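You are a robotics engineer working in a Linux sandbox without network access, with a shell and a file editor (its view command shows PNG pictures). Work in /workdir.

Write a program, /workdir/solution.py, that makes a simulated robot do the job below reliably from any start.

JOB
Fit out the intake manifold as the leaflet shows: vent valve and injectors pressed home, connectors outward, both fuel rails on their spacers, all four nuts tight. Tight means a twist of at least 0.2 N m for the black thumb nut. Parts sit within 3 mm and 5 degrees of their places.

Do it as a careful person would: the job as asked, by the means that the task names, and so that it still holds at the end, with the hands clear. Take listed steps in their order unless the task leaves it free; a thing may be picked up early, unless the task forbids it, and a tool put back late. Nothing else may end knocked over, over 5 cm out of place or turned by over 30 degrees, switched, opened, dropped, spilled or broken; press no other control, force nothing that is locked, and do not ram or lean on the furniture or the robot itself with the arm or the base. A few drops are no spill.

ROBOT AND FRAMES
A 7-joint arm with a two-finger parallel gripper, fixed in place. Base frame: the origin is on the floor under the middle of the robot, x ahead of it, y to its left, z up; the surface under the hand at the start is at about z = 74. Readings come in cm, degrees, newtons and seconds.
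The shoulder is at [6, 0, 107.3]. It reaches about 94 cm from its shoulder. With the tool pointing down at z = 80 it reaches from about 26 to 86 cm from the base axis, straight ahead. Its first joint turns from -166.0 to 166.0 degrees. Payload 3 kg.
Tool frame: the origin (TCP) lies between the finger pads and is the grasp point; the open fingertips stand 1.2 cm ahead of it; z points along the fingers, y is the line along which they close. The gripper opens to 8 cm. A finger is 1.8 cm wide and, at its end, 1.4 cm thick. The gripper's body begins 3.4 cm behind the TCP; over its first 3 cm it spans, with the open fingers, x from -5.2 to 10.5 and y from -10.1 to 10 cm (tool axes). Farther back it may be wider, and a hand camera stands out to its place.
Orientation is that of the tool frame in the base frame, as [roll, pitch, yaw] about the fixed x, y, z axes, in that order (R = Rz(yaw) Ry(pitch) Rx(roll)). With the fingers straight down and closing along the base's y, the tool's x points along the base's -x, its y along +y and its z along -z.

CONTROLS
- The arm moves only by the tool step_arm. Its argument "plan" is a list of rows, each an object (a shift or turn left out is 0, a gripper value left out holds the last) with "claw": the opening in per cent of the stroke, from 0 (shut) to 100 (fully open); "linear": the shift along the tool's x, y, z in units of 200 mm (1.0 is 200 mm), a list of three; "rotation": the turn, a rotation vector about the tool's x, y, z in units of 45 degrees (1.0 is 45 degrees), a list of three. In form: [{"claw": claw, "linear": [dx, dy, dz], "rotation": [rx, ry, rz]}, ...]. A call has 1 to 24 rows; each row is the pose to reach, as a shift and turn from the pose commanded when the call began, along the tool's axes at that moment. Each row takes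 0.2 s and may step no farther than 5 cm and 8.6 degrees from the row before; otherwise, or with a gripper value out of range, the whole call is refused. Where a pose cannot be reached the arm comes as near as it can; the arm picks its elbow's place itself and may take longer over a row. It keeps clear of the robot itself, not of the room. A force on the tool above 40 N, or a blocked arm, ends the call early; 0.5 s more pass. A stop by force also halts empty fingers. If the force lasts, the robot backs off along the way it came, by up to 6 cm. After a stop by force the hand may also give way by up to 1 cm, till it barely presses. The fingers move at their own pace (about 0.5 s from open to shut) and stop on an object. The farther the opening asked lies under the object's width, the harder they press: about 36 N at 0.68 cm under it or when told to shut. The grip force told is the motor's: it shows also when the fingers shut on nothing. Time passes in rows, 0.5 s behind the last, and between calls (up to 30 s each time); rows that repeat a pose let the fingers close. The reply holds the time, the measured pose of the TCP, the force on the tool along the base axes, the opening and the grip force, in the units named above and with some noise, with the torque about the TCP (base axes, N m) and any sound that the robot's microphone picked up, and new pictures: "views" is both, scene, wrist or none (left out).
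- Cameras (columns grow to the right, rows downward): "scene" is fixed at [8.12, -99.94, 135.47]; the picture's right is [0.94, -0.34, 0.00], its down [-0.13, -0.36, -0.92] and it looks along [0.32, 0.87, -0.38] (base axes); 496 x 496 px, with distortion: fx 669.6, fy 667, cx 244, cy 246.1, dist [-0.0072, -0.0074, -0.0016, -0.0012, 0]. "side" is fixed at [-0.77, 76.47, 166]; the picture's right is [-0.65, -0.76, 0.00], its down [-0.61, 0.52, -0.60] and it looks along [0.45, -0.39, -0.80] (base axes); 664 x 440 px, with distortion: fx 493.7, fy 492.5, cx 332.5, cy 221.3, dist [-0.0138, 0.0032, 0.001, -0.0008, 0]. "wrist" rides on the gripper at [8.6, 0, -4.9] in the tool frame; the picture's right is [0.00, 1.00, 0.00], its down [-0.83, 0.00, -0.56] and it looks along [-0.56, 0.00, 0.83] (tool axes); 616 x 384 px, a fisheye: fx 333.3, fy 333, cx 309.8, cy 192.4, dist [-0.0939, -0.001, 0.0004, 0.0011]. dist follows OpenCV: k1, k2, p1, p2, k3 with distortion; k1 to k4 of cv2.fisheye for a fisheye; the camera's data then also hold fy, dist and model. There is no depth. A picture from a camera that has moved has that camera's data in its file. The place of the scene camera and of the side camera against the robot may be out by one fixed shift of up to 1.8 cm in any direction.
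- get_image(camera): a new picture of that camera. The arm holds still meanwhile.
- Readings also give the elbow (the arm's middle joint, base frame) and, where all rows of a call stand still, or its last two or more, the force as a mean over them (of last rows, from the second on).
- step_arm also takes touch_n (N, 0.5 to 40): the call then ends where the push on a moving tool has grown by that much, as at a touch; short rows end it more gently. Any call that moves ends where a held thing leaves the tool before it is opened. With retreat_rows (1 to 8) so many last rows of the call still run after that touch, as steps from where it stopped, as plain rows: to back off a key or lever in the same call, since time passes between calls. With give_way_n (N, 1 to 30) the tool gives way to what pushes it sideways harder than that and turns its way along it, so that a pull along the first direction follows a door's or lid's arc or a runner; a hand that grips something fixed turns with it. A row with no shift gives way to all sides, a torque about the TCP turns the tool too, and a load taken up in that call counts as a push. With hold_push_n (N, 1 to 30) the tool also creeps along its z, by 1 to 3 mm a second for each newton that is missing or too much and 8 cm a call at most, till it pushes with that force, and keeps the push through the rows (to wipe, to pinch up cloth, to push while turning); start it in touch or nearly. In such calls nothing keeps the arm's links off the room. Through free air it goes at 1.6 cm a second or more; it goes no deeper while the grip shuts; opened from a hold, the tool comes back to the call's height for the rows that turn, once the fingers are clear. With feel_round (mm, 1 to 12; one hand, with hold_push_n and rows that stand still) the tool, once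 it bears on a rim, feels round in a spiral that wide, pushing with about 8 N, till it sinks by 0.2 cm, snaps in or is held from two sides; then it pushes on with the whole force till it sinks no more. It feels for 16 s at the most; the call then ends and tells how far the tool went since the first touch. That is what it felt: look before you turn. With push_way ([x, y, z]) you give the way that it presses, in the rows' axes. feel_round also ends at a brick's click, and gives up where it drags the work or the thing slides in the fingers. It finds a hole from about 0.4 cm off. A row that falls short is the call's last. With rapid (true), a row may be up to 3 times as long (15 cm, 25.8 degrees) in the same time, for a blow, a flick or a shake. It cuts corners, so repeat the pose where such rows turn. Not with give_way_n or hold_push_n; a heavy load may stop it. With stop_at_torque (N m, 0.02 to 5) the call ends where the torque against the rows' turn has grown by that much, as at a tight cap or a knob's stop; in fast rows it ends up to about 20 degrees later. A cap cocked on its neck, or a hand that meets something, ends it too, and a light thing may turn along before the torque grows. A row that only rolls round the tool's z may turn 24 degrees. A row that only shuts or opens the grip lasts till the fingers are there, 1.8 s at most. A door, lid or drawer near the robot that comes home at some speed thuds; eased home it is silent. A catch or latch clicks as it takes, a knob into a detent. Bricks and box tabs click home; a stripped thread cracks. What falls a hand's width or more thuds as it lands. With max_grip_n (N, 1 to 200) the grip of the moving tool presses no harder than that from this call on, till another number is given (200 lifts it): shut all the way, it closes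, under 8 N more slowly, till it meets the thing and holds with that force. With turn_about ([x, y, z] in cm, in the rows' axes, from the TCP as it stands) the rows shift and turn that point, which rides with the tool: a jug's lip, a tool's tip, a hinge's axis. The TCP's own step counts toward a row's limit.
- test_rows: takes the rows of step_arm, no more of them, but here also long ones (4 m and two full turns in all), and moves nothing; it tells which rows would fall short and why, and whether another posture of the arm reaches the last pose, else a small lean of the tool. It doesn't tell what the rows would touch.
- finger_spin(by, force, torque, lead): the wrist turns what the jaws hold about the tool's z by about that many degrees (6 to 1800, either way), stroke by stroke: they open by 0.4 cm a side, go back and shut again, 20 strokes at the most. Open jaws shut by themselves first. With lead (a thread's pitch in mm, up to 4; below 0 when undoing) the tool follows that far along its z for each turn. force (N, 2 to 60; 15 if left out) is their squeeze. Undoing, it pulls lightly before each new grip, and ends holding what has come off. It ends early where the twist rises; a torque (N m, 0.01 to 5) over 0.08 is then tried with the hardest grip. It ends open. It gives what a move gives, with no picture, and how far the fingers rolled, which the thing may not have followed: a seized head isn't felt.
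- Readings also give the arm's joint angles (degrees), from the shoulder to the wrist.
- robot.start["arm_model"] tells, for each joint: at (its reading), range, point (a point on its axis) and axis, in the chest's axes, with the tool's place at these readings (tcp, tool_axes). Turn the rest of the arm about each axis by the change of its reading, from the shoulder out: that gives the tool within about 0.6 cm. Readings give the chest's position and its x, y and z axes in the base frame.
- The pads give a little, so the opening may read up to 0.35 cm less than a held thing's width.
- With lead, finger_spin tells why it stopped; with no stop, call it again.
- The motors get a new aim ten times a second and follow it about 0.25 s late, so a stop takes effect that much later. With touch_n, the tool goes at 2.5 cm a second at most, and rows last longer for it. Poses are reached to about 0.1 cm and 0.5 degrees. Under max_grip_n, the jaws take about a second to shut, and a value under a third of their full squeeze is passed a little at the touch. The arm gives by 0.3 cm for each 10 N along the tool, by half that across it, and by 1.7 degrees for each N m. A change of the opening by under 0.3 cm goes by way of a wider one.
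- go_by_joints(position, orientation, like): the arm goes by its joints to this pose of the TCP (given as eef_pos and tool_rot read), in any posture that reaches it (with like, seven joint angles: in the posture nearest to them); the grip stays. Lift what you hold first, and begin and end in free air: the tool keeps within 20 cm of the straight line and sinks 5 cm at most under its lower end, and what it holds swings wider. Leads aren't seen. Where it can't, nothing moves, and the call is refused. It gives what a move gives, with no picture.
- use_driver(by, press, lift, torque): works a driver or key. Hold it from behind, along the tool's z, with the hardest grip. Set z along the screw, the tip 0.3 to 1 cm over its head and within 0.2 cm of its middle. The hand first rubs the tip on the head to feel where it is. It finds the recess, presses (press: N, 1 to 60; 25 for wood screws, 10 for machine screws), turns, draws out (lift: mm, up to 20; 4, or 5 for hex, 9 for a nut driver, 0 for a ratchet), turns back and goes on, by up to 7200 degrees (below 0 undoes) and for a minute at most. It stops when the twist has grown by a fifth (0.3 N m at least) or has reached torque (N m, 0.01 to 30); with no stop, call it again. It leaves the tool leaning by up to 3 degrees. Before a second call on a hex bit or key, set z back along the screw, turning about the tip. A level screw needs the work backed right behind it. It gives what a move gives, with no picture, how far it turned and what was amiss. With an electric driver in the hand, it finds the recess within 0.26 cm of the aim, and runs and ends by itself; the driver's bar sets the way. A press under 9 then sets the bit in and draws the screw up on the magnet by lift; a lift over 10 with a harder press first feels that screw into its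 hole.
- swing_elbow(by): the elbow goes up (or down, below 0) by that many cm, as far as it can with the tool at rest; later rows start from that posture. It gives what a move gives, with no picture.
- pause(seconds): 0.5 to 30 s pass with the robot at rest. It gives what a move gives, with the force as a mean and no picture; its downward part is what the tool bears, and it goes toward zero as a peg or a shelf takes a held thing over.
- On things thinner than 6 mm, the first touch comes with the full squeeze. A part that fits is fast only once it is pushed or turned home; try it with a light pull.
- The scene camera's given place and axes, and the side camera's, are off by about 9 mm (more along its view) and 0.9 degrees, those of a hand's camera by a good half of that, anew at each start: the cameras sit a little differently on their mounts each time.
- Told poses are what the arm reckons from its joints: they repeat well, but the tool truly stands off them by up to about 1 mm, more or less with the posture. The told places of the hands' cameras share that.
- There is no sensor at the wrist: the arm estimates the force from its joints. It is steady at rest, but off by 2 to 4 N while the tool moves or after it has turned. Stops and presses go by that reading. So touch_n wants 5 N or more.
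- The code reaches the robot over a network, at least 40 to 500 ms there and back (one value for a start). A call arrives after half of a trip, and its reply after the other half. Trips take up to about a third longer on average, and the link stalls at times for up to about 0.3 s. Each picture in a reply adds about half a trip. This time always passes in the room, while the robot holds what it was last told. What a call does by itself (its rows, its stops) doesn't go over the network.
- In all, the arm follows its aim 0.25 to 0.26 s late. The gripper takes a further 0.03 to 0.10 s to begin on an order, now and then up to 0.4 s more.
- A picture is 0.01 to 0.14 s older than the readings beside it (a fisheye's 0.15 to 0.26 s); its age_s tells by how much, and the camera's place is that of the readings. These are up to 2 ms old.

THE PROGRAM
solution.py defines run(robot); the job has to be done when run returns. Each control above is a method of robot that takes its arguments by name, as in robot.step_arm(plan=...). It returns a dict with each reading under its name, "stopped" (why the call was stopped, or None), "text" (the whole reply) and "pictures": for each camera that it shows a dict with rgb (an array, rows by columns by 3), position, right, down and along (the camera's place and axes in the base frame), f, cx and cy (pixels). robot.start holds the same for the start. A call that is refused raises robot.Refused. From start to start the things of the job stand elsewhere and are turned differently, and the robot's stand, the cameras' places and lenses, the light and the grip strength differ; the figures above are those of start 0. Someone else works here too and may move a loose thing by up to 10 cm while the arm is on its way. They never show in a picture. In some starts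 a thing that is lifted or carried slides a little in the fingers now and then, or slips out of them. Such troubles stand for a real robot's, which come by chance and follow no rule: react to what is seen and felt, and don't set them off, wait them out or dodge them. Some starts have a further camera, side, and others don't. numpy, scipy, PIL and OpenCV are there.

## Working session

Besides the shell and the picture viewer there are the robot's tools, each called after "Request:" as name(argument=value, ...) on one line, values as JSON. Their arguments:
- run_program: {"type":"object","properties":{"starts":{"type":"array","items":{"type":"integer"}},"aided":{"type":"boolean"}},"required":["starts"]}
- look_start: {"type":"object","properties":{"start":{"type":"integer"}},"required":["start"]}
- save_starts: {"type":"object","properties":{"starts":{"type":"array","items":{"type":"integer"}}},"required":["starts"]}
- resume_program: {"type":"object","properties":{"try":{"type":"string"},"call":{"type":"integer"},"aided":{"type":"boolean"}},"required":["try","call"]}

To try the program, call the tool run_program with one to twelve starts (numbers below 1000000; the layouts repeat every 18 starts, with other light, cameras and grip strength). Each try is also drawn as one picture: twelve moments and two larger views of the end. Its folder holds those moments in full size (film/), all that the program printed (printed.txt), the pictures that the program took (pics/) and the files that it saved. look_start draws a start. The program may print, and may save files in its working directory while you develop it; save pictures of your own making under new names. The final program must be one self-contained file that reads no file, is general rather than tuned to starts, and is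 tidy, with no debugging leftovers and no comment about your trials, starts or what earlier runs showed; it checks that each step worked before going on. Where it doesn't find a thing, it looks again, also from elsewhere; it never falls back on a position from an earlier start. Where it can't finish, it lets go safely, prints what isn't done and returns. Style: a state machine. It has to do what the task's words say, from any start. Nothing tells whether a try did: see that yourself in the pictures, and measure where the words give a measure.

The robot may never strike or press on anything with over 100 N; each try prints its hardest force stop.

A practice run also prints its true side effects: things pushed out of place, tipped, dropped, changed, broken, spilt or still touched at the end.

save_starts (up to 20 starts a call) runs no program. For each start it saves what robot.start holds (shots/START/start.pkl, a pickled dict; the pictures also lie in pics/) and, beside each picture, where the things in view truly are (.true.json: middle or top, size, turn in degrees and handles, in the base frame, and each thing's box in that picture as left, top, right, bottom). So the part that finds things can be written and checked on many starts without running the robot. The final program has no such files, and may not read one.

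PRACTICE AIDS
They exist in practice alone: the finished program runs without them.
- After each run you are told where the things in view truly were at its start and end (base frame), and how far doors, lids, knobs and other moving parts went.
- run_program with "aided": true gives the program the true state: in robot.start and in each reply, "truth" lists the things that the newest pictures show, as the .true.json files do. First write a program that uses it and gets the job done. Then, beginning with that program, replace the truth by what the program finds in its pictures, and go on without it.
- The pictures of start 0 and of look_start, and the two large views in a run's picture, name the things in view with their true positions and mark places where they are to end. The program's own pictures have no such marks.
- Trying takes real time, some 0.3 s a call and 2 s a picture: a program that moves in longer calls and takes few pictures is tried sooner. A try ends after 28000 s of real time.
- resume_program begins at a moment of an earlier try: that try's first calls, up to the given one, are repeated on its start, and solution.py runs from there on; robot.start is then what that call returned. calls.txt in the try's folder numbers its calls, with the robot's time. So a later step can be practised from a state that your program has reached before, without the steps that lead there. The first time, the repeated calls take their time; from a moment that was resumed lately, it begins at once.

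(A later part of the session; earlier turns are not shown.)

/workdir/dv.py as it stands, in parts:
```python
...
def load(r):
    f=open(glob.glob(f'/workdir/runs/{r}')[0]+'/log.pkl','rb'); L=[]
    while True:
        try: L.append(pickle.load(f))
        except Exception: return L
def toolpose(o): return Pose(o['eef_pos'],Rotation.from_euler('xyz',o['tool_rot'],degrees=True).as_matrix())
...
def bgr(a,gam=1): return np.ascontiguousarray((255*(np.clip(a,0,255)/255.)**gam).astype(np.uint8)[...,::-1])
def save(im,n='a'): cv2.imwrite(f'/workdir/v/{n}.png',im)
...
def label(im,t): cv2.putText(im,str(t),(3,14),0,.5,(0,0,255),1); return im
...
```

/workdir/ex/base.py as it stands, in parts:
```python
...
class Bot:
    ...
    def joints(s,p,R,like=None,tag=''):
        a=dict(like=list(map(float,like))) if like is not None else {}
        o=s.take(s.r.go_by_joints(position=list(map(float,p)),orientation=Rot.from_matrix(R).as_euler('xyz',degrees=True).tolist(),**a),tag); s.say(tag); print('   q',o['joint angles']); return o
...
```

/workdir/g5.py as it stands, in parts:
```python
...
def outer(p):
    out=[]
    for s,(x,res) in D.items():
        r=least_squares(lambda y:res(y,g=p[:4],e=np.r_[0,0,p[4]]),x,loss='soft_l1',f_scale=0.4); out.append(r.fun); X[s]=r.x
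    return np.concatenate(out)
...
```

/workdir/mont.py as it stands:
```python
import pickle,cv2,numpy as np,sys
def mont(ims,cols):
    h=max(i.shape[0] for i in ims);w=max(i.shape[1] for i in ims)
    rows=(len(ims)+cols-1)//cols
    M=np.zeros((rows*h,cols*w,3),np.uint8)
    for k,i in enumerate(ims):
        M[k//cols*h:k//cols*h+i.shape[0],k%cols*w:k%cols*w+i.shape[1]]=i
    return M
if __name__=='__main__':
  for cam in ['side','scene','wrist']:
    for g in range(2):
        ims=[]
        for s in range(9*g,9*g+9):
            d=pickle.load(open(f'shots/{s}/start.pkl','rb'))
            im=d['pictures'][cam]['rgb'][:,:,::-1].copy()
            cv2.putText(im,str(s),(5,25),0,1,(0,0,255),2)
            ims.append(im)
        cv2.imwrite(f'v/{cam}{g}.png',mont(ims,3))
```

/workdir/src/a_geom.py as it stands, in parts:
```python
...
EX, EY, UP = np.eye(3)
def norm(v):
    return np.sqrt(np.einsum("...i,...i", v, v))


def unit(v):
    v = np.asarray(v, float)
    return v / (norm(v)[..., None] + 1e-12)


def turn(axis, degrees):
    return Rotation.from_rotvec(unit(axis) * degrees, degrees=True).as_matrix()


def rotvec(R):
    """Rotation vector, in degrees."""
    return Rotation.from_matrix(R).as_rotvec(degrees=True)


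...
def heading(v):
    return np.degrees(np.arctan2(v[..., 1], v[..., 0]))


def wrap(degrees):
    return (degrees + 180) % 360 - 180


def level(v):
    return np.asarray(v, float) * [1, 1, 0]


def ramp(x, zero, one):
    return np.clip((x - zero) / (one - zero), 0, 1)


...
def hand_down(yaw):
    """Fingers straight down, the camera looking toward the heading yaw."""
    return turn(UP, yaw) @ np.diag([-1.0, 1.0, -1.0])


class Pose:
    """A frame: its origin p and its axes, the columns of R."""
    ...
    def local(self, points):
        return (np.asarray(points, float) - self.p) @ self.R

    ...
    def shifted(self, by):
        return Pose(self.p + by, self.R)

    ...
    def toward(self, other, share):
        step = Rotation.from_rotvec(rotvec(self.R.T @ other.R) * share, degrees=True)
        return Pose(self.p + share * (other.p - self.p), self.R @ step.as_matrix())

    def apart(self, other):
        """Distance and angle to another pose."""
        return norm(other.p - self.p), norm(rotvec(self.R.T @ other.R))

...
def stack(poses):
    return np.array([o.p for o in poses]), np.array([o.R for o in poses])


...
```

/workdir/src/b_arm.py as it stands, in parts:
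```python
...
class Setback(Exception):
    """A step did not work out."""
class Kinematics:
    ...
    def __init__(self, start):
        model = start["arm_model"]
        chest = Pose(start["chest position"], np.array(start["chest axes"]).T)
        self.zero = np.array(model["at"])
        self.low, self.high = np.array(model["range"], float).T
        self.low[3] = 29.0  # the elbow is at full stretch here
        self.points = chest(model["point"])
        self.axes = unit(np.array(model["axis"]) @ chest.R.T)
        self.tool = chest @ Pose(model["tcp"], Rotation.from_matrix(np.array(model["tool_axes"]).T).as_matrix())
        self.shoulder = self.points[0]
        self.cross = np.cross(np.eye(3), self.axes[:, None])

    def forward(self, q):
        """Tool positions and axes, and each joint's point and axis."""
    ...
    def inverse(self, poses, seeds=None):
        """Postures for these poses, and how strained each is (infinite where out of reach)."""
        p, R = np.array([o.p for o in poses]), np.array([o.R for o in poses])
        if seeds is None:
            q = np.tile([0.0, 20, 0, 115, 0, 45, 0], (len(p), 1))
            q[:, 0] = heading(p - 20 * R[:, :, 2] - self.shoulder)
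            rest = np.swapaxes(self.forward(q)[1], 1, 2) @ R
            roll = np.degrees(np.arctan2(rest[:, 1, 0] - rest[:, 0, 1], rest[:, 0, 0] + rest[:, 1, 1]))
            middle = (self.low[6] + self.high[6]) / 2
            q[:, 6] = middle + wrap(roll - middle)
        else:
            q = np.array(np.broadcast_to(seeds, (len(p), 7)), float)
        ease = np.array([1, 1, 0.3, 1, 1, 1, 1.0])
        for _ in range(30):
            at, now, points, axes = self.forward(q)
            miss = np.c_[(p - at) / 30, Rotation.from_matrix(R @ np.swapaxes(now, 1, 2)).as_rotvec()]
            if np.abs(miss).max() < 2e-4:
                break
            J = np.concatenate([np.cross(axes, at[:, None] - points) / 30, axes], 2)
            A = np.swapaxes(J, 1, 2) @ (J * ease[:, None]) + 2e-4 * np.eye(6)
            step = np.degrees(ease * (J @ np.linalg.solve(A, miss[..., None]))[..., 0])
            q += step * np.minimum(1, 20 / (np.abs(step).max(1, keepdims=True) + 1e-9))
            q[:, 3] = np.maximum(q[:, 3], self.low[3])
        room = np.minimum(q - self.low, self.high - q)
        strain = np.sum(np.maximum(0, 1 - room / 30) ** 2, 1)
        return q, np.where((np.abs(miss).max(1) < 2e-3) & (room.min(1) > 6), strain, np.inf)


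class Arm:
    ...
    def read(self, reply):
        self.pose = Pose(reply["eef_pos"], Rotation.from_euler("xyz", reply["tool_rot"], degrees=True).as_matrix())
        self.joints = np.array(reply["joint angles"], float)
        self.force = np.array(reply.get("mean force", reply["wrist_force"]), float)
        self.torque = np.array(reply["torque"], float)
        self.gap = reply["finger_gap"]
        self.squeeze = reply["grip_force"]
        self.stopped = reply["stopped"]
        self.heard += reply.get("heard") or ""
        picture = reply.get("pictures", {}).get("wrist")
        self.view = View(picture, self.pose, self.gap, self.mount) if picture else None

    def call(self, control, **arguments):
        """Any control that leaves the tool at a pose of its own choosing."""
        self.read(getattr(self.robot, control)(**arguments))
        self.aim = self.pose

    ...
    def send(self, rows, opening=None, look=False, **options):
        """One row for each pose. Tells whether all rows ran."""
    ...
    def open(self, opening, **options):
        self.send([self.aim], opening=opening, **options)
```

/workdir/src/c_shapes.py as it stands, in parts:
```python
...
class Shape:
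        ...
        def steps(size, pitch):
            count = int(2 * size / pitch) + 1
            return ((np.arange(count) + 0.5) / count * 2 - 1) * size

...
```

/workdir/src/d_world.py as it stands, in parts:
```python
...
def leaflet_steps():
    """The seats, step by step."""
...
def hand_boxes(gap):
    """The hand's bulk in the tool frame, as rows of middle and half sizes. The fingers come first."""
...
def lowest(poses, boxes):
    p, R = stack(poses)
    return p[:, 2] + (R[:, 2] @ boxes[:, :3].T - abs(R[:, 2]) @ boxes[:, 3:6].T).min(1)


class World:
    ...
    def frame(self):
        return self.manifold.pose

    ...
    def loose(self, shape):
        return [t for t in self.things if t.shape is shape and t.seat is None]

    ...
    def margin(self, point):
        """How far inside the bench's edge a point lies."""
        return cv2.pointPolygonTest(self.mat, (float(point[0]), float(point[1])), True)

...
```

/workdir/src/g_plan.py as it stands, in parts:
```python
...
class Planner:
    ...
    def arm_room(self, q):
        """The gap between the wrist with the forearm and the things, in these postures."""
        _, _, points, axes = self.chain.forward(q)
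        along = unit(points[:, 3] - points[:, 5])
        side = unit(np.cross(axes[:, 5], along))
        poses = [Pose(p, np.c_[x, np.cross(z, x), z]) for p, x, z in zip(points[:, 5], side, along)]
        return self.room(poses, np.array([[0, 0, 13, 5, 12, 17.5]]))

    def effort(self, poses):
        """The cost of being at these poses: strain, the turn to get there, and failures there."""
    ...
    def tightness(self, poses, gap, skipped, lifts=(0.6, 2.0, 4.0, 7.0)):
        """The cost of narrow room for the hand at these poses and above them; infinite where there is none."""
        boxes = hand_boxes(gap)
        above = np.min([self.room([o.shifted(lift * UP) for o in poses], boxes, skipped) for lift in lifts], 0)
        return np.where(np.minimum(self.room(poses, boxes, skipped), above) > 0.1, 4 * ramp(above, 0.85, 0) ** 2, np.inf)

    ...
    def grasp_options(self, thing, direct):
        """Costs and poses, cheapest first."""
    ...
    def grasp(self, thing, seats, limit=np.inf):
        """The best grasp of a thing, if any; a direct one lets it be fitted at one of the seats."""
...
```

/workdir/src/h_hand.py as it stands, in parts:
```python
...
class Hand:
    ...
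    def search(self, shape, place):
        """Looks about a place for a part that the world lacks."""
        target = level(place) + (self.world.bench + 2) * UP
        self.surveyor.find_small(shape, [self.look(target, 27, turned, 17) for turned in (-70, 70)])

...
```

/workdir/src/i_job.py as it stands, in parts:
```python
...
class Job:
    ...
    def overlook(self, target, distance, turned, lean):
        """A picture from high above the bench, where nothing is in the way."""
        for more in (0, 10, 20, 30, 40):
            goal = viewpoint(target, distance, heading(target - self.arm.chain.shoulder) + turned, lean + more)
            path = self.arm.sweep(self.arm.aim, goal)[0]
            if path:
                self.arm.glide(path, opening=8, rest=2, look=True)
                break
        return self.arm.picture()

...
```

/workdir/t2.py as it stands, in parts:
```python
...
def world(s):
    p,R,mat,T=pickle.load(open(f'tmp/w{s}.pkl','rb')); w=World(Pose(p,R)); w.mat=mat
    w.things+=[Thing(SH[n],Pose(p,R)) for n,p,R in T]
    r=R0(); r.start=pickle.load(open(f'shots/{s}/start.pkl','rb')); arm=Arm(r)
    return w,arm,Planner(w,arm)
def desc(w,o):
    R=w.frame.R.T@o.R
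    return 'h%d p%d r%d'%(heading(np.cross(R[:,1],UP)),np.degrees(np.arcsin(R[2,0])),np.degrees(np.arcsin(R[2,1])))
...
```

```bash
cd /workdir && cp -r src tmp/src_v1 && cat > ed.py <<'E'
def sub(p,*pairs):
    p='/workdir/src/'+p if '/' not in p else p; s=open(p).read()
    for a,b in zip(pairs[::2],pairs[1::2]):
        assert s.count(a)==1,(s.count(a),a); s=s.replace(a,b)
    open(p,'w').write(s)
def fn(p,name,new):
    """replace a def (method or function) by new text"""
    import re
    p='/workdir/src/'+p; s=open(p).read(); m=list(re.finditer(r'^( *)def %s\('%name,s,re.M)); assert len(m)==1,(name,len(m)); m=m[0]
    e=re.compile(r'\n+(?= {0,%d}\S)|\n*\Z'%len(m[1])).search(s,m.end())
    open(p,'w').write((s[:m.start()]+new.strip('\n') if new.strip() else s[:m.start()].rstrip('\n'))+s[e.start():])
E
python3 - <<'E'
from ed import *
sub('b_arm.py',
'''        self.low[3] = 29.0  # the elbow is at full stretch here
''','''        self.low[[1, 3]] = -60, 29  # the upper arm is not to lean far back, nor the elbow to pass its full stretch
''',
'''        room = np.minimum(q - self.low, self.high - q)
        strain = np.sum(np.maximum(0, 1 - room / 30) ** 2, 1)
''','''        spare = np.outer(4 + 8 * np.cos(np.radians(q[:, 4])) ** 2, np.arange(7) == 3)  # won by swinging the folded elbow out
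        room = np.minimum(q - self.low, self.high + spare - q)
        strain = np.sum(np.maximum(0, 1 - room / 30) ** 2, 1) + ramp(q[:, 3] - self.high[3], -6, 6)
''',
'''        self.stopped = reply["stopped"]
''','''        self.stopped = reply["stopped"] or next((key for key in reply if key.startswith("out of reach")), None)
''')
fn('b_arm.py','glide','''
    def glide(self, path, step=4.7, rest=0, **options):
        """Along a finely divided path, easing in and out and round its corners."""
        path = [self.aim] + path
        ways = np.diff(stack(path)[0], axis=0)
        bends = np.r_[0, norm(np.diff(ways / (norm(ways)[:, None] + 0.05), axis=0)) ** 2]
        cost = [max(d / step, a / 8.2) for d, a in (a.apart(b) for a, b in zip(path, path[1:]))]
        done = np.r_[0, np.cumsum(cost + 0.3 * (bends + np.roll(bends, -1)) + 1e-9)]
        pace = np.r_[0.55, np.ones(max(0, int(np.ceil(done[-1] - 1.35)))), 0.6, 0.2]
        marks = np.interp(np.cumsum(pace) / pace.sum() * done[-1], done, np.arange(len(path)))
        rows = [path[int(m)].toward(path[min(int(m) + 1, len(path) - 1)], m % 1) for m in marks[:-1]]
        return self.send(rows + [path[-1]] * (1 + rest), **options)
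''')
fn('b_arm.py','sweep','''
    def sweep(self, goal):
        """A path to goal as the joints would go, rising evenly, and its postures; no path if goal is out of reach."""
        q, strain = self.chain.inverse([self.aim, goal])
        q[0, 6] = self.joints[6] + wrap(q[0, 6] - self.joints[6])
        postures = np.linspace(*q, 50)
        p, R = self.chain.forward(postures)[:2]
        p[:, 2] = np.linspace(self.aim.p[2], goal.p[2], 50)
        return ([self.aim, *map(Pose, p[1:-1], R[1:-1]), goal] if np.isfinite(strain[1]) else None), postures

    def leap(self, pose, posture):
        self.call("go_by_joints", position=pose.p.tolist(), like=posture.tolist(),
                  orientation=Rotation.from_matrix(pose.R).as_euler("xyz", degrees=True).tolist())
''')
fn('g_plan.py','route','''
    def tracks(self, sweep):
        """Ways with the ends and turns of a sweep: itself, and lanes over, before and behind the manifold."""
        yield sweep
        a, b = self.world.frame.local([sweep[0].p, sweep[-1].p])
        for lane in (0, -16, 16):
            corners = self.world.frame([a, *((np.clip(u, -26, 26), lane, z) for u, _, z in (a, b)), b])
            gone = np.r_[0, np.cumsum(norm(np.diff(corners, axis=0)) + 1e-6)]
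            places = np.transpose([np.interp(np.linspace(0, gone[-1], len(sweep)), gone, along) for along in corners.T])
            yield [Pose(p, o.R) for p, o in zip(places, sweep)]

    def raised(self, track, floors, clear):
        """A path over the track, as little above the floors as is clear, with a rise and a descent at its ends."""
        heights, blocked = np.array(floors), np.arange(len(track))
        while len(blocked):
            poses = [track[k].shifted((heights[k] + more - track[k].p[2]) * UP) for k in blocked for more in (0, 3)]
            blocked = blocked[~clear(poses).reshape(-1, 2).all(1)]
            heights[blocked] += 0.8
        gone = np.cumsum([0] + [d + a / 8 for d, a in (a.apart(b) for a, b in zip(track, track[1:]))])
        heights = np.max(heights - 0.9 * np.maximum(0, abs(gone - gone[:, None]) - 1.5), 1)
        across = [o.shifted((z - o.p[2]) * UP) for o, z in zip(track, heights)]
        up, down = ([track[k].toward(across[k], share) for share in np.arange(10) / 10] for k in (0, -1))
        return up + across + down[::-1]

    def hazard(self, path, shape, hold):
        """How likely a part that fell from this path would be lost, off the bench or down between the runners."""
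        held = [o @ hold for o in path]
        middles = np.array([o(shape.middle) for o in held])
        u, v, _ = abs(self.world.frame.local(middles)).T
        over_plenum = (u < 20) & (v < 5)
        bounce = 1 + 0.35 * np.maximum(0, lowest(held, shape.boxes) - self.world.bench - LEDGE[2] * over_plenum)
        to_runners = np.where(over_plenum, 5 - v, 1.5 * np.hypot(np.maximum(0, u - 20), np.maximum(0, v - 12)))
        to_edge = np.array([self.world.margin(p) for p in middles])
        spans = [max(d, a / 3) for d, a in (a.apart(b) for a, b in zip(path, path[1:]))]
        return spans @ (0.02 + 0.5 * np.exp(-to_runners / bounce) + np.exp(-np.maximum(0, to_edge) / bounce))[1:]

    def route(self, goal, gap, thing=None, hold=None):
        """A clear path to goal. A part is carried low, and where a fall would do least harm."""
        def room(poses):
            gaps = self.room(poses, boxes, [thing])
            return np.minimum(gaps, self.room([o @ hold for o in poses], thing.shape.boxes, [thing])) if hold else gaps

        boxes, margin, (sweep, postures) = hand_boxes(gap), 1.2 if hold else 1.8, self.arm.sweep(goal)
        if not sweep:
            raise Setback("out of reach")
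        gaps = room(sweep)
        if np.all(np.array(goal.apart(sweep[0])) < (5, 45)) and gaps.min() > max(0.3, min(margin, *gaps[[0, -1]] - 0.1)):
            return sweep
        heights = stack(sweep)[0][:, 2]
        under = np.minimum(lowest(sweep, boxes), lowest([o @ hold for o in sweep], thing.shape.boxes) if hold else np.inf)
        floors = heights - under + self.world.bench + (2.5 if hold else 5)
        kept = [0, -1] if hold else slice(None)
        floors[kept] = np.maximum(floors, heights)[kept]
        options = []
        for track in self.tracks(sweep):
            path = self.raised(track, floors, lambda poses: room(poses) > margin)
            q, strain = self.chain.inverse(path[10:-10:2], postures[::2])
            cost = 20 * np.sum(np.isinf(strain)) + 100 * np.sum(self.arm_room(q) < 0.3)
            options.append((cost + (self.hazard(path, thing.shape, hold) if hold else 0), path))
            if options[-1][0] == 0:
                break
        return min(options, key=first)[1]

    def leap(self, goal):
        """A pose over goal, with its posture, to go to by the joints where rows would let the elbow drift; or None."""
        arm, high = self.arm, goal.shifted(max(0, self.arm.aim.p[2] - goal.p[2]) * UP)
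        (q,), (strain,) = self.chain.inverse([high])
        if strain < 1 and (abs(arm.joints[2]) > 25 or abs(arm.joints[6] - q[6]) > 90):
            postures = np.linspace(arm.joints, q, 40)
            p, R = self.chain.forward(postures)[:2]
            if (self.room(list(map(Pose, p, R)), hand_boxes(arm.gap)).min() > 1.9 and self.arm_room(postures).min() > 1.9
                    and norm(p - np.linspace(p[0], p[-1], 40)).max() < 17 and p[:, 2].min() > min(p[[0, -1], 2]) - 4):
                return high, q
        return None
''')
sub('i_job.py','self.arm.sweep(self.arm.aim, goal)','self.arm.sweep(goal)')
E
cat > t7.py <<'E'
from t2 import *
for s in (2,11,10):
    w,arm,pl=world(s); steps=leaflet_steps()
    for seats in steps[:3]:
        for t,seat in zip(w.loose(seats[0].shape),seats): t.seat=seat; t.pose=w.frame@seat.pose
    print(s,'leaflet',[(w.frame.local(t.pose.p).round(1),heading(w.frame.R.T@t.pose.R[:,0]).round()) for t in w.loose(LEAFLET)],[(t.shape.name[:5],w.frame.local(t.pose.p)[:2].round()) for t in w.things[2:] if t.seat is None])
    for t in w.loose(RAIL):
        g=pl.grasp(t,steps[3]); print('  ',w.frame.local(t.pose.p).round(1),g and (g.cost,g.direct,desc(w,g.pose),t.pose.local(g.pose.p).round(1),g.opening))
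        if not g or not g.direct:
            for d in (True,False):
                O=[o for _,o in pl.grasp_options(t,d)]; e=np.isfinite(pl.effort(O)); r=np.isfinite(pl.tightness(O,3.0,[t])); print('     ',d,len(O),e.sum(),r.sum(),(e&r).sum(),sorted({int(round(t.pose.local(o.p)[0])) for o,k in zip(O,r) if k}),sorted({int(round(t.pose.local(o.p)[0])) for o,k in zip(O,e) if k}))
E
python3 t7.py
```

```text
2 leaflet [(array([ 0. , 27.5,  0. ]), np.float64(0.0))] [('leafl', array([ 0., 27.])), ('fuel ', array([23., 21.])), ('fuel ', array([-22.,  21.])), ('injec', array([-31.,  -2.])), ('peg b', array([31., -2.])), ('valve', array([41., -2.])), ('pegs', array([31., -2.])), ('nut', array([  8., -18.])), ('nut', array([ 28., -16.])), ('nut', array([33., 13.])), ('nut', array([ 42., -12.]))]
   [23.  21.1 -0. ] None
      True 1296 0 434 0 [-4, -3, -2, -1, 0, 1, 2, 3, 4] []
      False 2880 40 1107 0 [-19, -17, -15, -13, -11, -9, -7, -5, -3, -1, 1, 3] [9, 13, 15, 17, 19]
   [-22.2  21.5  -0. ] (np.float64(0.40106977067969163), np.True_, 'h1 p0 r0', array([2. , 0. , 1.9]), 3.6)
11 leaflet [(array([-0. , 27.5,  0. ]), np.float64(0.0))] [('leafl', array([-0., 28.])), ('fuel ', array([-26.,  23.])), ('fuel ', array([27., 19.])), ('injec', array([-32.,  -2.])), ('peg b', array([31., -2.])), ('valve', array([-35., -11.])), ('pegs', array([31., -2.])), ('nut', array([40.,  5.])), ('nut', array([ 48., -13.])), ('nut', array([44., 11.])), ('nut', array([33., 27.]))]
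   [-25.9  22.8  -0. ] (np.float64(1.4458867515723797), np.True_, 'h-177 p0 r-13', array([ 2. , -0.1,  2.3]), 3.8)
   [26.7 18.6 -0. ] (np.float64(0.035522124502979265), np.True_, 'h-178 p0 r0', array([-2. ,  0. ,  1.9]), 3.6)
10 leaflet [(array([-0.8, 26. ,  0. ]), np.float64(0.0))] [('leafl', array([-1., 26.])), ('fuel ', array([28., 19.])), ('fuel ', array([-31.,  18.])), ('injec', array([-32.,  -2.])), ('peg b', array([31., -2.])), ('valve', array([41., -2.])), ('pegs', array([31., -2.])), ('nut', array([ 22., -18.])), ('nut', array([43., -8.])), ('nut', array([26., 12.])), ('nut', array([39., 10.]))]
   [28.3 19.1 -0. ] (np.float64(1.9798204241506934), np.True_, 'h0 p-9 r14', array([2. , 0.1, 2.3]), 3.8)
   [-30.7  18.3  -0. ] (np.float64(0.13507842575955553), np.True_, 'h175 p0 r0', array([-2. , -0. ,  1.9]), 3.6)
```

```bash
cd /workdir && cat > t4.py <<'E'
from t2 import *
w,arm,pl=world(2); c=arm.chain; sh=level(c.shoulder); print(c.shoulder,w.bench)
def solve(o,q0):
    def f(q):
        p,R,_,_=c.forward(q); return np.r_[p[0]-o.p,rotvec(R[0]@o.R.T),.0003*(q-q0)]
    r=least_squares(f,np.clip(q0,c.low+1.1,c.high-1.1),bounds=(c.low-[0,0,0,20,0,0,0],c.high)); return r.x.round(),abs(r.fun[:6]).max().round(2)
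for lean in (0,10,20,30,40):
    P=[Pose(sh+EX*r+76.3*UP,turn(EY,-lean)@hand_down(0)) for r in np.arange(70,95,.25)]
    q,st=c.inverse(P); k=np.isfinite(st).sum(); print(lean,70+k*.25,q[k-1].round(),solve(P[min(k+4,99)],q[k-1]))
t=w.loose(RAIL)[0]
for roll in (14,21,28):
  for pitch in (0,10,20,30):
    o=Pose(t.pose([0,0,2.3]),w.frame.R@turn(EX,roll)@turn(EY,-pitch)@hand_down(0))
    q,st=c.inverse([o]); print(roll,pitch,w.frame.R.T@o.axis,q.round(),st,pl.arm_room(q),solve(o,q[0])[1],pl.room([o],hand_boxes(3.4)[:6],[t]),pl.room([o],hand_boxes(3.4)[6:],[t]),pl.room([o@Pose(R=turn(UP,180))],hand_boxes(3.4)[6:],[t]))
E
python3 t4.py
```

```text
[  5.99  -0.01 107.3 ] 74.0007818824113
0 80.0 [ 0. 78.  0. 36. -0. 65. -0.] (array([-0., 84.,  0., 27., -0., 69.,  0.]), np.float64(0.88))
10 83.0 [ 0. 78.  0. 39. -0. 53. -0.] (array([-0., 85.,  0., 27., -0., 58.,  0.]), np.float64(0.75))
20 85.75 [ 0. 81.  0. 37. -0. 41. -0.] (array([-0., 87.,  0., 27., -0., 46.,  0.]), np.float64(0.87))
30 87.75 [ 0. 84.  0. 36. -0. 29. -0.] (array([-0., 89.,  0., 27., -0., 34.,  0.]), np.float64(0.91))
40 88.75 [ 0. 86.  0. 39. -0. 15. -0.] (array([-0., 92.,  0., 27., -0., 21.,  0.]), np.float64(0.76))
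14 0 [-0.    0.24 -0.97] [[16. 91.  4. 29.  3. 64. 60.]] [inf] [-4.2] 3.04 [0.38] [0.01] [0.01]
14 10 [ 0.17  0.24 -0.96] [[19. 80. -1. 49. -2. 47. 66.]] [inf] [-3.07] 1.98 [0.25] [-0.48] [-0.48]
14 20 [ 0.34  0.23 -0.91] [[20. 99. -7. 29. -7. 56. 73.]] [inf] [-8.3] 1.24 [0.15] [-1.55] [-1.55]
14 30 [ 0.5   0.21 -0.84] [[ 24.  85. -10.  49. -19.  42.  86.]] [inf] [-10.88] 0.81 [0.1] [-1.55] [-1.55]
21 0 [ 0.    0.36 -0.93] [[14. 77.  5. 49.  7. 42. 55.]] [inf] [-1.82] 1.71 [0.06] [-0.67] [-0.67]
21 10 [ 0.17  0.35 -0.92] [[18. 89.  0. 29.  0. 44. 65.]] [inf] [-4.07] 0.74 [-0.07] [-0.81] [-0.81]
21 20 [ 0.34  0.34 -0.88] [[20. 92. -6. 29. -8. 40. 75.]] [inf] [-4.11] 0.12 [-0.16] [-2.2] [-2.2]
21 30 [ 0.5   0.31 -0.81] [[ 23.  86. -10.  34. -21.  33.  91.]] [inf] [-3.78] 0.0 [-0.21] [-2.37] [-2.37]
28 0 [-0.    0.47 -0.88] [[15. 98.  8. 29.  9. 50. 53.]] [inf] [-12.95] 0.58 [-0.22] [-1.29] [-1.29]
28 10 [ 0.17  0.46 -0.87] [[17. 84.  2. 37.  4. 30. 61.]] [0.76] [-3.17] 0.0 [-0.34] [-1.41] [-1.41]
28 20 [ 0.34  0.44 -0.83] [[20. 81. -5. 44. -8. 22. 78.]] [0.41] [-3.26] 0.0 [-0.43] [-2.69] [-2.69]
28 30 [ 0.5   0.41 -0.76] [[ 24.  81. -13.  45. -22.  20.  97.]] [0.45] [-4.5] 0.0 [-0.48] [-3.31] [-3.31]
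```

```bash
cd /workdir && cat > t8.py <<'E'
from dv import *
ims=[]; L=[]
for s in list(range(36))+[41,59]:
    d=pickle.load(open(f'shots/{s}/start.pkl','rb')); T=toolpose(d)
    for k in ('scene','side'):
        if k not in d['pictures']: continue
        p=d['pictures'][k]; C=Pose(p['position'],np.c_[p['right'],p['down'],p['along']]); e=T.local(C.p); c=C.local(T([0,0,-8])); px=c[:2]/c[2]*p['f']+[p['cx'],p['cy']]; h=14/c[2]*p['f']
        if (px-.8*h>0).all() and (px+.8*h<p['rgb'].shape[1::-1]).all(): L.append((s,k,unit(e-[0,0,-8]),h,px,p,C,T))
used=set()
for want in ([0,1,0],[0,-1,0],[0,1,-.3],[0,-1,-.3],[0,.6,-1],[0,-.6,-1],[.6,.6,-.6],[-.6,.6,-.6]):
    s,k,e,h,px,p,C,T=max([l for l in L if l[:2] not in used],key=lambda l:l[2]@unit(want)+l[3]/900); used.add((s,k)); z=170/h
    A=np.array([[z,0,170-z*px[0]],[0,z,170-z*px[1]]]); im=cv2.warpAffine(bgr(p['rgb'],1.3),A,(340,340),flags=cv2.INTER_CUBIC)
    ims.append(label(im,'%d %s %s'%(s,k,e.round(1))))
save(mont(ims,4))
E
python3 t8.py
```

```text
(no output)
```

View /workdir/v/a.png

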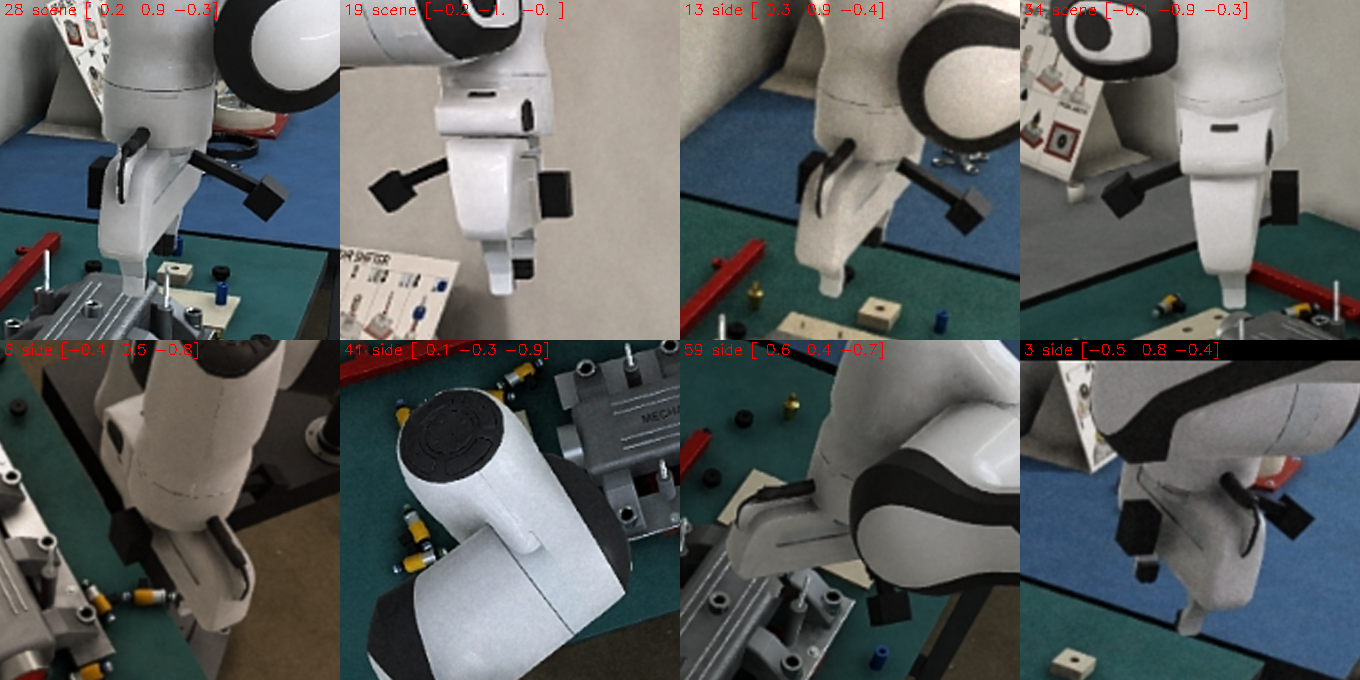

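```bash
cd /workdir && grep -l -i "stud\|hand" ex/e*.py; for f in ex/e4.py ex/e5.py ex/e6.py; do echo "## $f"; cut -c1-200 $f | head -42; done | head -110; ls runs/009_start5 runs/010_start0 runs/011_start0
```

```text
ex/e4.py
ex/e5.py
ex/e6.py
ex/e7.py
## ex/e4.py
import os
def run(robot):
    robot=Rec(robot); arm=Arm(robot); D=hand_down(0)
    def P(x,y,z,R=D): return Pose([x,y,z],R)
    def T(t): robot.tag=t; print(t,file=LOG)
    if os.getcwd().endswith('start0'):
        T('rail1'); go(arm,viewpoint(np.array([74,-10.5,75.5]),16,-90,20),look=True,rest=1)
        T('rail2'); go(arm,viewpoint(np.array([73,-12.5,75.5]),19,-150,45),look=True,rest=1)
        T('up'); go(arm,P(79.86,-3.08,88))
        T('v1'); arm.move(P(79.86,-3.08,84),opening=3.6,look=True,rest=1)
        R=hand_down(-70)
        go(arm,P(79.86,-3.08,82,R))
        T('v2'); arm.move(P(79.86,-3.08,77.2,R),look=True,rest=1,step=1.5)
        T('v3'); arm.grip(15); arm.move(P(79.86,-3.08,92,R),look=True,max_grip_n=200)
        R=hand_down(0); go(arm,P(50.96,18.12,95,R))
        T('v4'); arm.move(P(50.96,18.12,88.6,R),look=True,rest=2,step=2)
        T('vin')
        for z in np.arange(87.6,85.3,-0.2):
            arm.move(P(50.96,18.12,z,R),rest=2)
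            if arm.force[2]>25: break
        T('v5'); arm.open(3.6,look=True)
        T('v6'); arm.move(P(50.96,18.12,93,R),look=True,rest=1)
        T('v7'); go(arm,viewpoint(np.array([50.96,18.12,85]),17,0,55),look=True,rest=1)
        T('touch'); go(arm,P(50.96,6,92,hand_down(90)),opening=0)
        arm.move(P(50.96,6,85.5,hand_down(90)))
        for z in np.arange(85,83,-0.2):
            arm.move(P(50.96,6,z,hand_down(90)),rest=2)
            if arm.force[2]>8: break
        arm.move(P(50.96,6,93,hand_down(90)))
        T('edge'); go(arm,viewpoint(np.array([50.96,4.5,83]),22,0,50),opening=8,look=True,rest=1)
    else:
        go(arm,P(65.6,-3.35,82),opening=3.4); arm.move(P(65.6,-3.35,76.8),step=1.5); arm.grip(15)
        arm.move(P(65.6,-3.35,94),P(58.8,12.95,94)); T('s1'); arm.move(P(58.8,12.95,92),look=True,rest=1); tru(robot,'spacer',arm.pose.p)
        arm.move(P(58.8,12.95,85.3),touch_n=7,look=True); tru(robot,'spacer',arm.pose.p)
        arm.open(4.2); arm.move(P(58.8,12.95,94))
        T('n0'); go(arm,viewpoint(np.array([58.8,-25.4,75]),16,-20,62),look=True,rest=1)
        T('n1'); go(arm,P(58.8,-25.4,79),look=True,rest=1); arm.move(P(58.8,-25.4,75.7),step=1); arm.grip(15)
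        T('n2'); arm.move(P(58.8,-25.4,94),look=True); c=tru(robot,'nut',arm.pose.p); d=arm.aim.p-c
        x,y=58.8+d[0],12.95+d[1]
        arm.move(P(x,y,94)); T('n3'); arm.move(P(x,y,91.2),look=True,rest=1); tru(robot,'nut',arm.pose.p)
        T('n4'); arm.move(P(x,y,87),touch_n=6,step=0.2,look=True); tru(robot,'nut',arm.pose.p)
        for i in range(4):
## ex/e5.py
import os
def run(robot):
    robot=Rec(robot); arm=Arm(robot); s=int(os.getcwd().split('start')[-1])
    def T(t): robot.tag=t; print(t,file=LOG)
    M={0:Pose([50.95,24.13,0],turn(UP,-90)),1:Pose([40.15,38.88,0],turn(UP,-45)),5:Pose([50.91,28.26,0],turn(UP,-45))}[s%18]
    def Q(u,v,z,yaw,tilt=0): return M@Pose([u,v,z],hand_down(yaw)@turn(EY,tilt))
    def descend(P,z0,z1,dz,F):
        for z in np.arange(z0,z1,-dz):
            arm.move(Pose([*P.p[:2],z],P.R),rest=2)
            if norm(arm.force)>F: break
    if s%18==1:
        R=hand_down(45); c=np.array([76.48,17.22,0])
        T('v0'); go(arm,viewpoint(c+76*UP,14,-10,55),look=True,rest=1)
        go(arm,Pose(c+95*UP,R),opening=3.6); T('v1'); arm.move(Pose(c+80*UP,R),look=True,rest=1)
        T('v2'); arm.move(Pose(c+77.2*UP,R),look=True,touch_n=7)
        T('v3'); arm.grip(15); arm.move(Pose(c+95*UP,R),look=True,max_grip_n=200)
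        go(arm,Q(6,0,95,90)); T('v4'); arm.move(Q(6,0,88.6,90),look=True,rest=2,step=2)
        descend(Q(6,0,88.6,90),87.8,84.5,0.15,30)
        T('v5'); arm.open(3.6,look=True); arm.move(Q(6,0,93,90))
        T('v7'); go(arm,viewpoint(M([6,0,85]),17,45,55),look=True,rest=1)
        T('touch'); go(arm,Q(18,0,95,180),opening=0)
        for u in (18,19.5,20,20.3):
            arm.move(Q(u,0,85.3,180)); descend(Q(u,0,0,180),84.6,83,0.15,7); arm.move(Q(u,0,85.3,180))
        arm.move(Q(22,0,85.3,180),Q(22,0,82,180))
        for u in np.arange(21,19.5,-.1):
            arm.move(Q(u,0,82,180),rest=2); print('u',M.local(arm.pose.p),file=LOG)
            if norm(arm.force)>8: break
        arm.move(Q(21.2,0,82,180)); T('body'); arm.move(Q(21.2,0,79,180),touch_n=7,look=True)
        arm.move(Q(22,0,93,180))
        T('edge'); go(arm,viewpoint(M([19.6,0,83]),22,45,50),opening=8,look=True,rest=1)
    elif s%18==0:
        top=turn(UP,19)@EX; g=np.array([33.5,28.7,75.35])+0.6*top; flip=180*(s==36); R=hand_down(19-flip)
        if flip: top=turn(UP,-90)@EX; g=np.array([34.0,56.7,75.35])+0.6*top; R=hand_down(90)
        go(arm,Pose(g+20*UP,R),opening=5); arm.move(Pose(g+3*UP,R)); T('i0'); arm.move(Pose(g,R),touch_n=7); arm.grip(10)
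        def see(): tru(robot,'inj',arm.pose.p)
        arm.move(Pose(g+20*UP,R)); go(arm,Q(21.3,0,95,180-flip)); T('i1'); arm.move(Q(21.3,0,85.5,180-flip),look=True,rest=1); see()
        arm.grip(3)
        for z in (83,80.2):
            T('p%.1f'%z); arm.move(Q(21.3,0,z,180-flip),touch_n=8,look=True,rest=2); see()
        arm.grip(10); arm.move(Q(22.5,0,81,180-flip),Q(23,0,92,180-flip)); go(arm,Q(23,0,92,flip)); T('s0'); arm.move(Q(23,0,86.4,flip),look=True,rest=1); see()
        arm.grip(3)
        for u in (20.6,):
## ex/e6.py
import os
def run(robot):
    robot=Rec(robot); arm=Arm(robot); s=int(os.getcwd().split('start')[-1])
    M=Pose([50.95,24.13,0],turn(UP,-90)); tip=M([-11.18,-7.8,88.5]); k=s//18
    if k<2: yaw=0; L=[(x,y) for y in ((0,2,4,7),(-2,-4,-7,9))[k] for x in (-1.9,-2.5,-3.1,-3.8,-4.6,-5.3,-6,-7.5)]
    elif k==2: yaw=180; L=[(x,y) for y in (0,2.3,-2.3,5) for x in (2.2,2.8,3.5,4.5,6,8.6,11)]
    else: yaw=90; L=[(0,-y) for y in (1.3,1.7,2.1,2.5,2.9,3.3,6,9,9.8,10.3,10.8,11.5)]+[(x,-9.5) for x in (-2,2,-2.8,2.8)]+[(x,-1.0) for x in (1.1,1.3,1.5)]
    R=hand_down(yaw); go(arm,Pose(tip+6*UP-R@[*L[0],0],R),opening=0)
    out=open('probe.txt','w')
    for x,y in L:
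        P=Pose(tip-R@[x,y,0],R); top=1.6 if abs(y)<3.4 and abs(x)<1.6 else -2.8
        arm.move(Pose([*arm.pose.p[:2],tip[2]+top],R),Pose([*arm.pose.p[:2],tip[2]+top],R),P.shifted(top*UP),rest=1,step=2.5)
        if arm.stopped: break
        arm.move(P.shifted(-(9.5 if k<3 else 7.5)*UP),touch_n=7)
        print((x,y),round(tip[2]-arm.pose.p[2],1),'' if arm.stopped else 'free',end='; ',file=out,flush=True)
    arm.move(arm.aim.shifted(10*UP))
runs/009_start5:
calls.txt
film
film.png
log.pkl
log.txt
pics
printed.txt
solution.py

runs/010_start0:
calls.txt
film
film.png
log.pkl
log.txt
pics
printed.txt
probe.txt
solution.py

runs/011_start0:
calls.txt
film
film.png
log.pkl
log.txt
pics
printed.txt
probe.txt
solution.py
```

```bash
cd /workdir && for f in runs/01[01]_start*/probe.txt; do echo $f; cat $f; echo; done
```

```text
runs/010_start0/probe.txt
(-1.9, 0) -1.0 ; (-2.5, 0) -1.0 ; (-3.1, 0) -1.0 ; (-3.8, 0) -1.0 ; (-4.6, 0) -1.0 ; (-5.3, 0) -1.0 ; (-6, 0) -1.0 ; (-7.5, 0) -1.0 ; (-1.9, 2) -1.0 ; (-2.5, 2) -1.0 ; (-3.1, 2) -1.0 ; (-3.8, 2) -1.0 ; (-4.6, 2) -1.0 ; (-5.3, 2) -1.0 ; (-6, 2) -1.0 ; (-7.5, 2) -1.0 ; (-1.9, 4) -1.0 ; (-2.5, 4) -1.0 ; (-3.1, 4) -1.0 ; (-3.8, 4) -1.0 ; (-4.6, 4) -1.0 ; (-5.3, 4) -1.0 ; (-6, 4) -1.0 ; (-7.5, 4) -0.9 ; (-1.9, 7) -0.9 ; (-2.5, 7) -0.9 ; (-3.1, 7) -0.9 ; (-3.8, 7) -0.9 ; (-4.6, 7) -0.9 ; (-5.3, 7) -0.9 ; (-6, 7) -0.9 ; (-7.5, 7) -0.9 ; 
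runs/010_start18/probe.txt
(-1.9, -2) -1.1 ; (-2.5, -2) -1.1 ; (-3.1, -2) -1.1 ; (-3.8, -2) -1.1 ; (-4.6, -2) -1.1 ; (-5.3, -2) -1.1 ; (-6, -2) -1.1 ; (-7.5, -2) -1.1 ; (-1.9, -4) -1.2 ; (-2.5, -4) -1.1 ; (-3.1, -4) -1.1 ; (-3.8, -4) -1.1 ; (-4.6, -4) -1.1 ; (-5.3, -4) -1.1 ; (-6, -4) -1.2 ; (-7.5, -4) -1.1 ; (-1.9, -7) -1.1 ; (-2.5, -7) -1.1 ; (-3.1, -7) -0.8 ; (-3.8, -7) 1.0 ; (-4.6, -7) 2.2 ; (-5.3, -7) 2.4 ; (-6, -7) 2.3 ; (-7.5, -7) 2.4 ; (-1.9, 9) 3.1 ; (-2.5, 9) 3.0 ; (-3.1, 9) 3.0 ; (-3.8, 9) 2.9 ; (-4.6, 9) 2.9 ; (-5.3, 9) 9.5 free; (-6, 9) 9.5 free; (-7.5, 9) 9.5 free; 
runs/010_start36/probe.txt
(2.2, 0) -1.1 ; (2.8, 0) -1.1 ; (3.5, 0) -1.1 ; (4.5, 0) -1.1 ; (6, 0) -1.1 ; (8.6, 0) -1.1 ; (10.5, 0) -1.1 ; (11.3, 0) -1.1 ; (2.2, 2.3) -1.1 ; (2.8, 2.3) -1.1 ; (3.5, 2.3) -1.1 ; (4.5, 2.3) -1.1 ; (6, 2.3) -1.2 ; (8.6, 2.3) -1.1 ; (10.5, 2.3) -1.1 ; (11.3, 2.3) 1.2 ; (2.2, -2.3) 1.6 ; (2.8, -2.3) 2.0 ; (3.5, -2.3) 1.9 ; (4.5, -2.3) 1.9 ; (6, -2.3) 1.9 ; (8.6, -2.3) 9.5 free; (10.5, -2.3) 9.5 free; (11.3, -2.3) 9.5 free; (2.2, 5) 6.9 ; (2.8, 5) 6.9 ; (3.5, 5) 6.8 ; (4.5, 5) 9.5 free; (6, 5) 9.5 free; (8.6, 5) 9.5 free; (10.5, 5) 9.5 free; (11.3, 5) 9.5 free; 
runs/010_start54/probe.txt
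(0, -1.3) -1.1 ; (0, -1.7) 0.8 ; (0, -2.1) 1.6 ; (0, -2.5) 2.1 ; (0, -2.9) 3.5 ; (0, -3.3) 3.5 ; (0, -6) 3.5 ; (0, -9) 3.6 ; (0, -9.8) 4.0 ; (0, -10.3) 7.6 free; (0, -10.8) 7.6 free; (0, -11.5) 7.6 free; (-2, -9.5) 3.7 ; (2, -9.5) 4.9 ; (-2.8, -9.5) 7.5 free; (2.8, -9.5) 7.5 free; (1.1, -1.0) 2.5 ; (1.3, -1.0) 2.5 ; (1.5, -1.0) 3.6 ; 
runs/011_start0/probe.txt
(-1.9, 0) 3.7 ; (-2.5, 0) 9.0 ; (-3.1, 0) 4.6 ; (-3.8, 0) 4.6 ; (-4.6, 0) 4.6 ; (-5.3, 0) 4.6 ; (-6, 0) 9.5 free; (-7.5, 0) 9.4 free; (-1.9, 2) 3.6 ; (-2.5, 2) 9.0 ; (-3.1, 2) 9.5 free; (-3.8, 2) 9.6 free; (-4.6, 2) 9.6 free; (-5.3, 2) 9.5 free; (-6, 2) 9.6 free; (-7.5, 2) 9.6 free; (-1.9, 4) 3.7 ; (-2.5, 4) 6.9 ; (-3.1, 4) 6.9 ; (-3.8, 4) 6.8 ; (-4.6, 4) 9.5 free; (-5.3, 4) 9.5 free; (-6, 4) 9.6 free; (-7.5, 4) 9.6 free; (-1.9, 7) 3.7 ; (-2.5, 7) 6.8 ; (-3.1, 7) 6.8 ; (-3.8, 7) 6.9 ; (-4.6, 7) 9.5 free; (-5.3, 7) 9.5 free; (-6, 7) 9.5 free; (-7.5, 7) 9.5 free; 
runs/011_start18/probe.txt
(-1.9, -2) 3.7 ; (-2.5, -2) 8.9 ; (-3.1, -2) 9.5 free; (-3.8, -2) 9.5 free; (-4.6, -2) 9.5 free; (-5.3, -2) 9.5 free; (-6, -2) 9.5 free; (-7.5, -2) 9.5 free; (-1.9, -4) 3.8 ; (-2.5, -4) 6.9 ; (-3.1, -4) 6.9 ; (-3.8, -4) 6.9 ; (-4.6, -4) 9.6 free; (-5.3, -4) 9.5 free; (-6, -4) 9.5 free; (-7.5, -4) 9.5 free; (-1.9, -7) 4.4 ; (-2.5, -7) 6.9 ; (-3.1, -7) 6.9 ; (-3.8, -7) 6.9 ; (-4.6, -7) 9.5 free; (-5.3, -7) 9.5 free; (-6, -7) 9.6 free; (-7.5, -7) 9.5 free; (-1.9, 9) 3.8 ; (-2.5, 9) 8.5 ; (-3.1, 9) 8.5 ; (-3.8, 9) 9.0 ; (-4.6, 9) 9.5 free; (-5.3, 9) 9.5 free; (-6, 9) 9.5 free; (-7.5, 9) 9.5 free; 
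runs/011_start36/probe.txt
(2.2, 0) 8.9 ; (2.8, 0) 8.9 ; (3.5, 0) 8.7 ; (4.5, 0) 8.2 ; (6, 0) 7.6 ; (8.6, 0) 5.5 ; (11, 0) 9.5 free; (2.2, 2.3) 8.5 ; (2.8, 2.3) 9.5 free; (3.5, 2.3) 8.7 ; (4.5, 2.3) 9.5 free; (6, 2.3) 9.4 free; (8.6, 2.3) 9.5 free; (11, 2.3) 9.5 free; (2.2, -2.3) 8.7 ; (2.8, -2.3) 9.0 ; (3.5, -2.3) 9.6 free; (4.5, -2.3) 9.5 free; (6, -2.3) 9.5 free; (8.6, -2.3) 9.5 free; (11, -2.3) 9.5 free; (2.2, 5) 6.9 ; (2.8, 5) 6.9 ; (3.5, 5) 6.8 ; (4.5, 5) 9.6 free; (6, 5) 9.5 free; (8.6, 5) 9.5 free; (11, 5) 9.6 free; 
```

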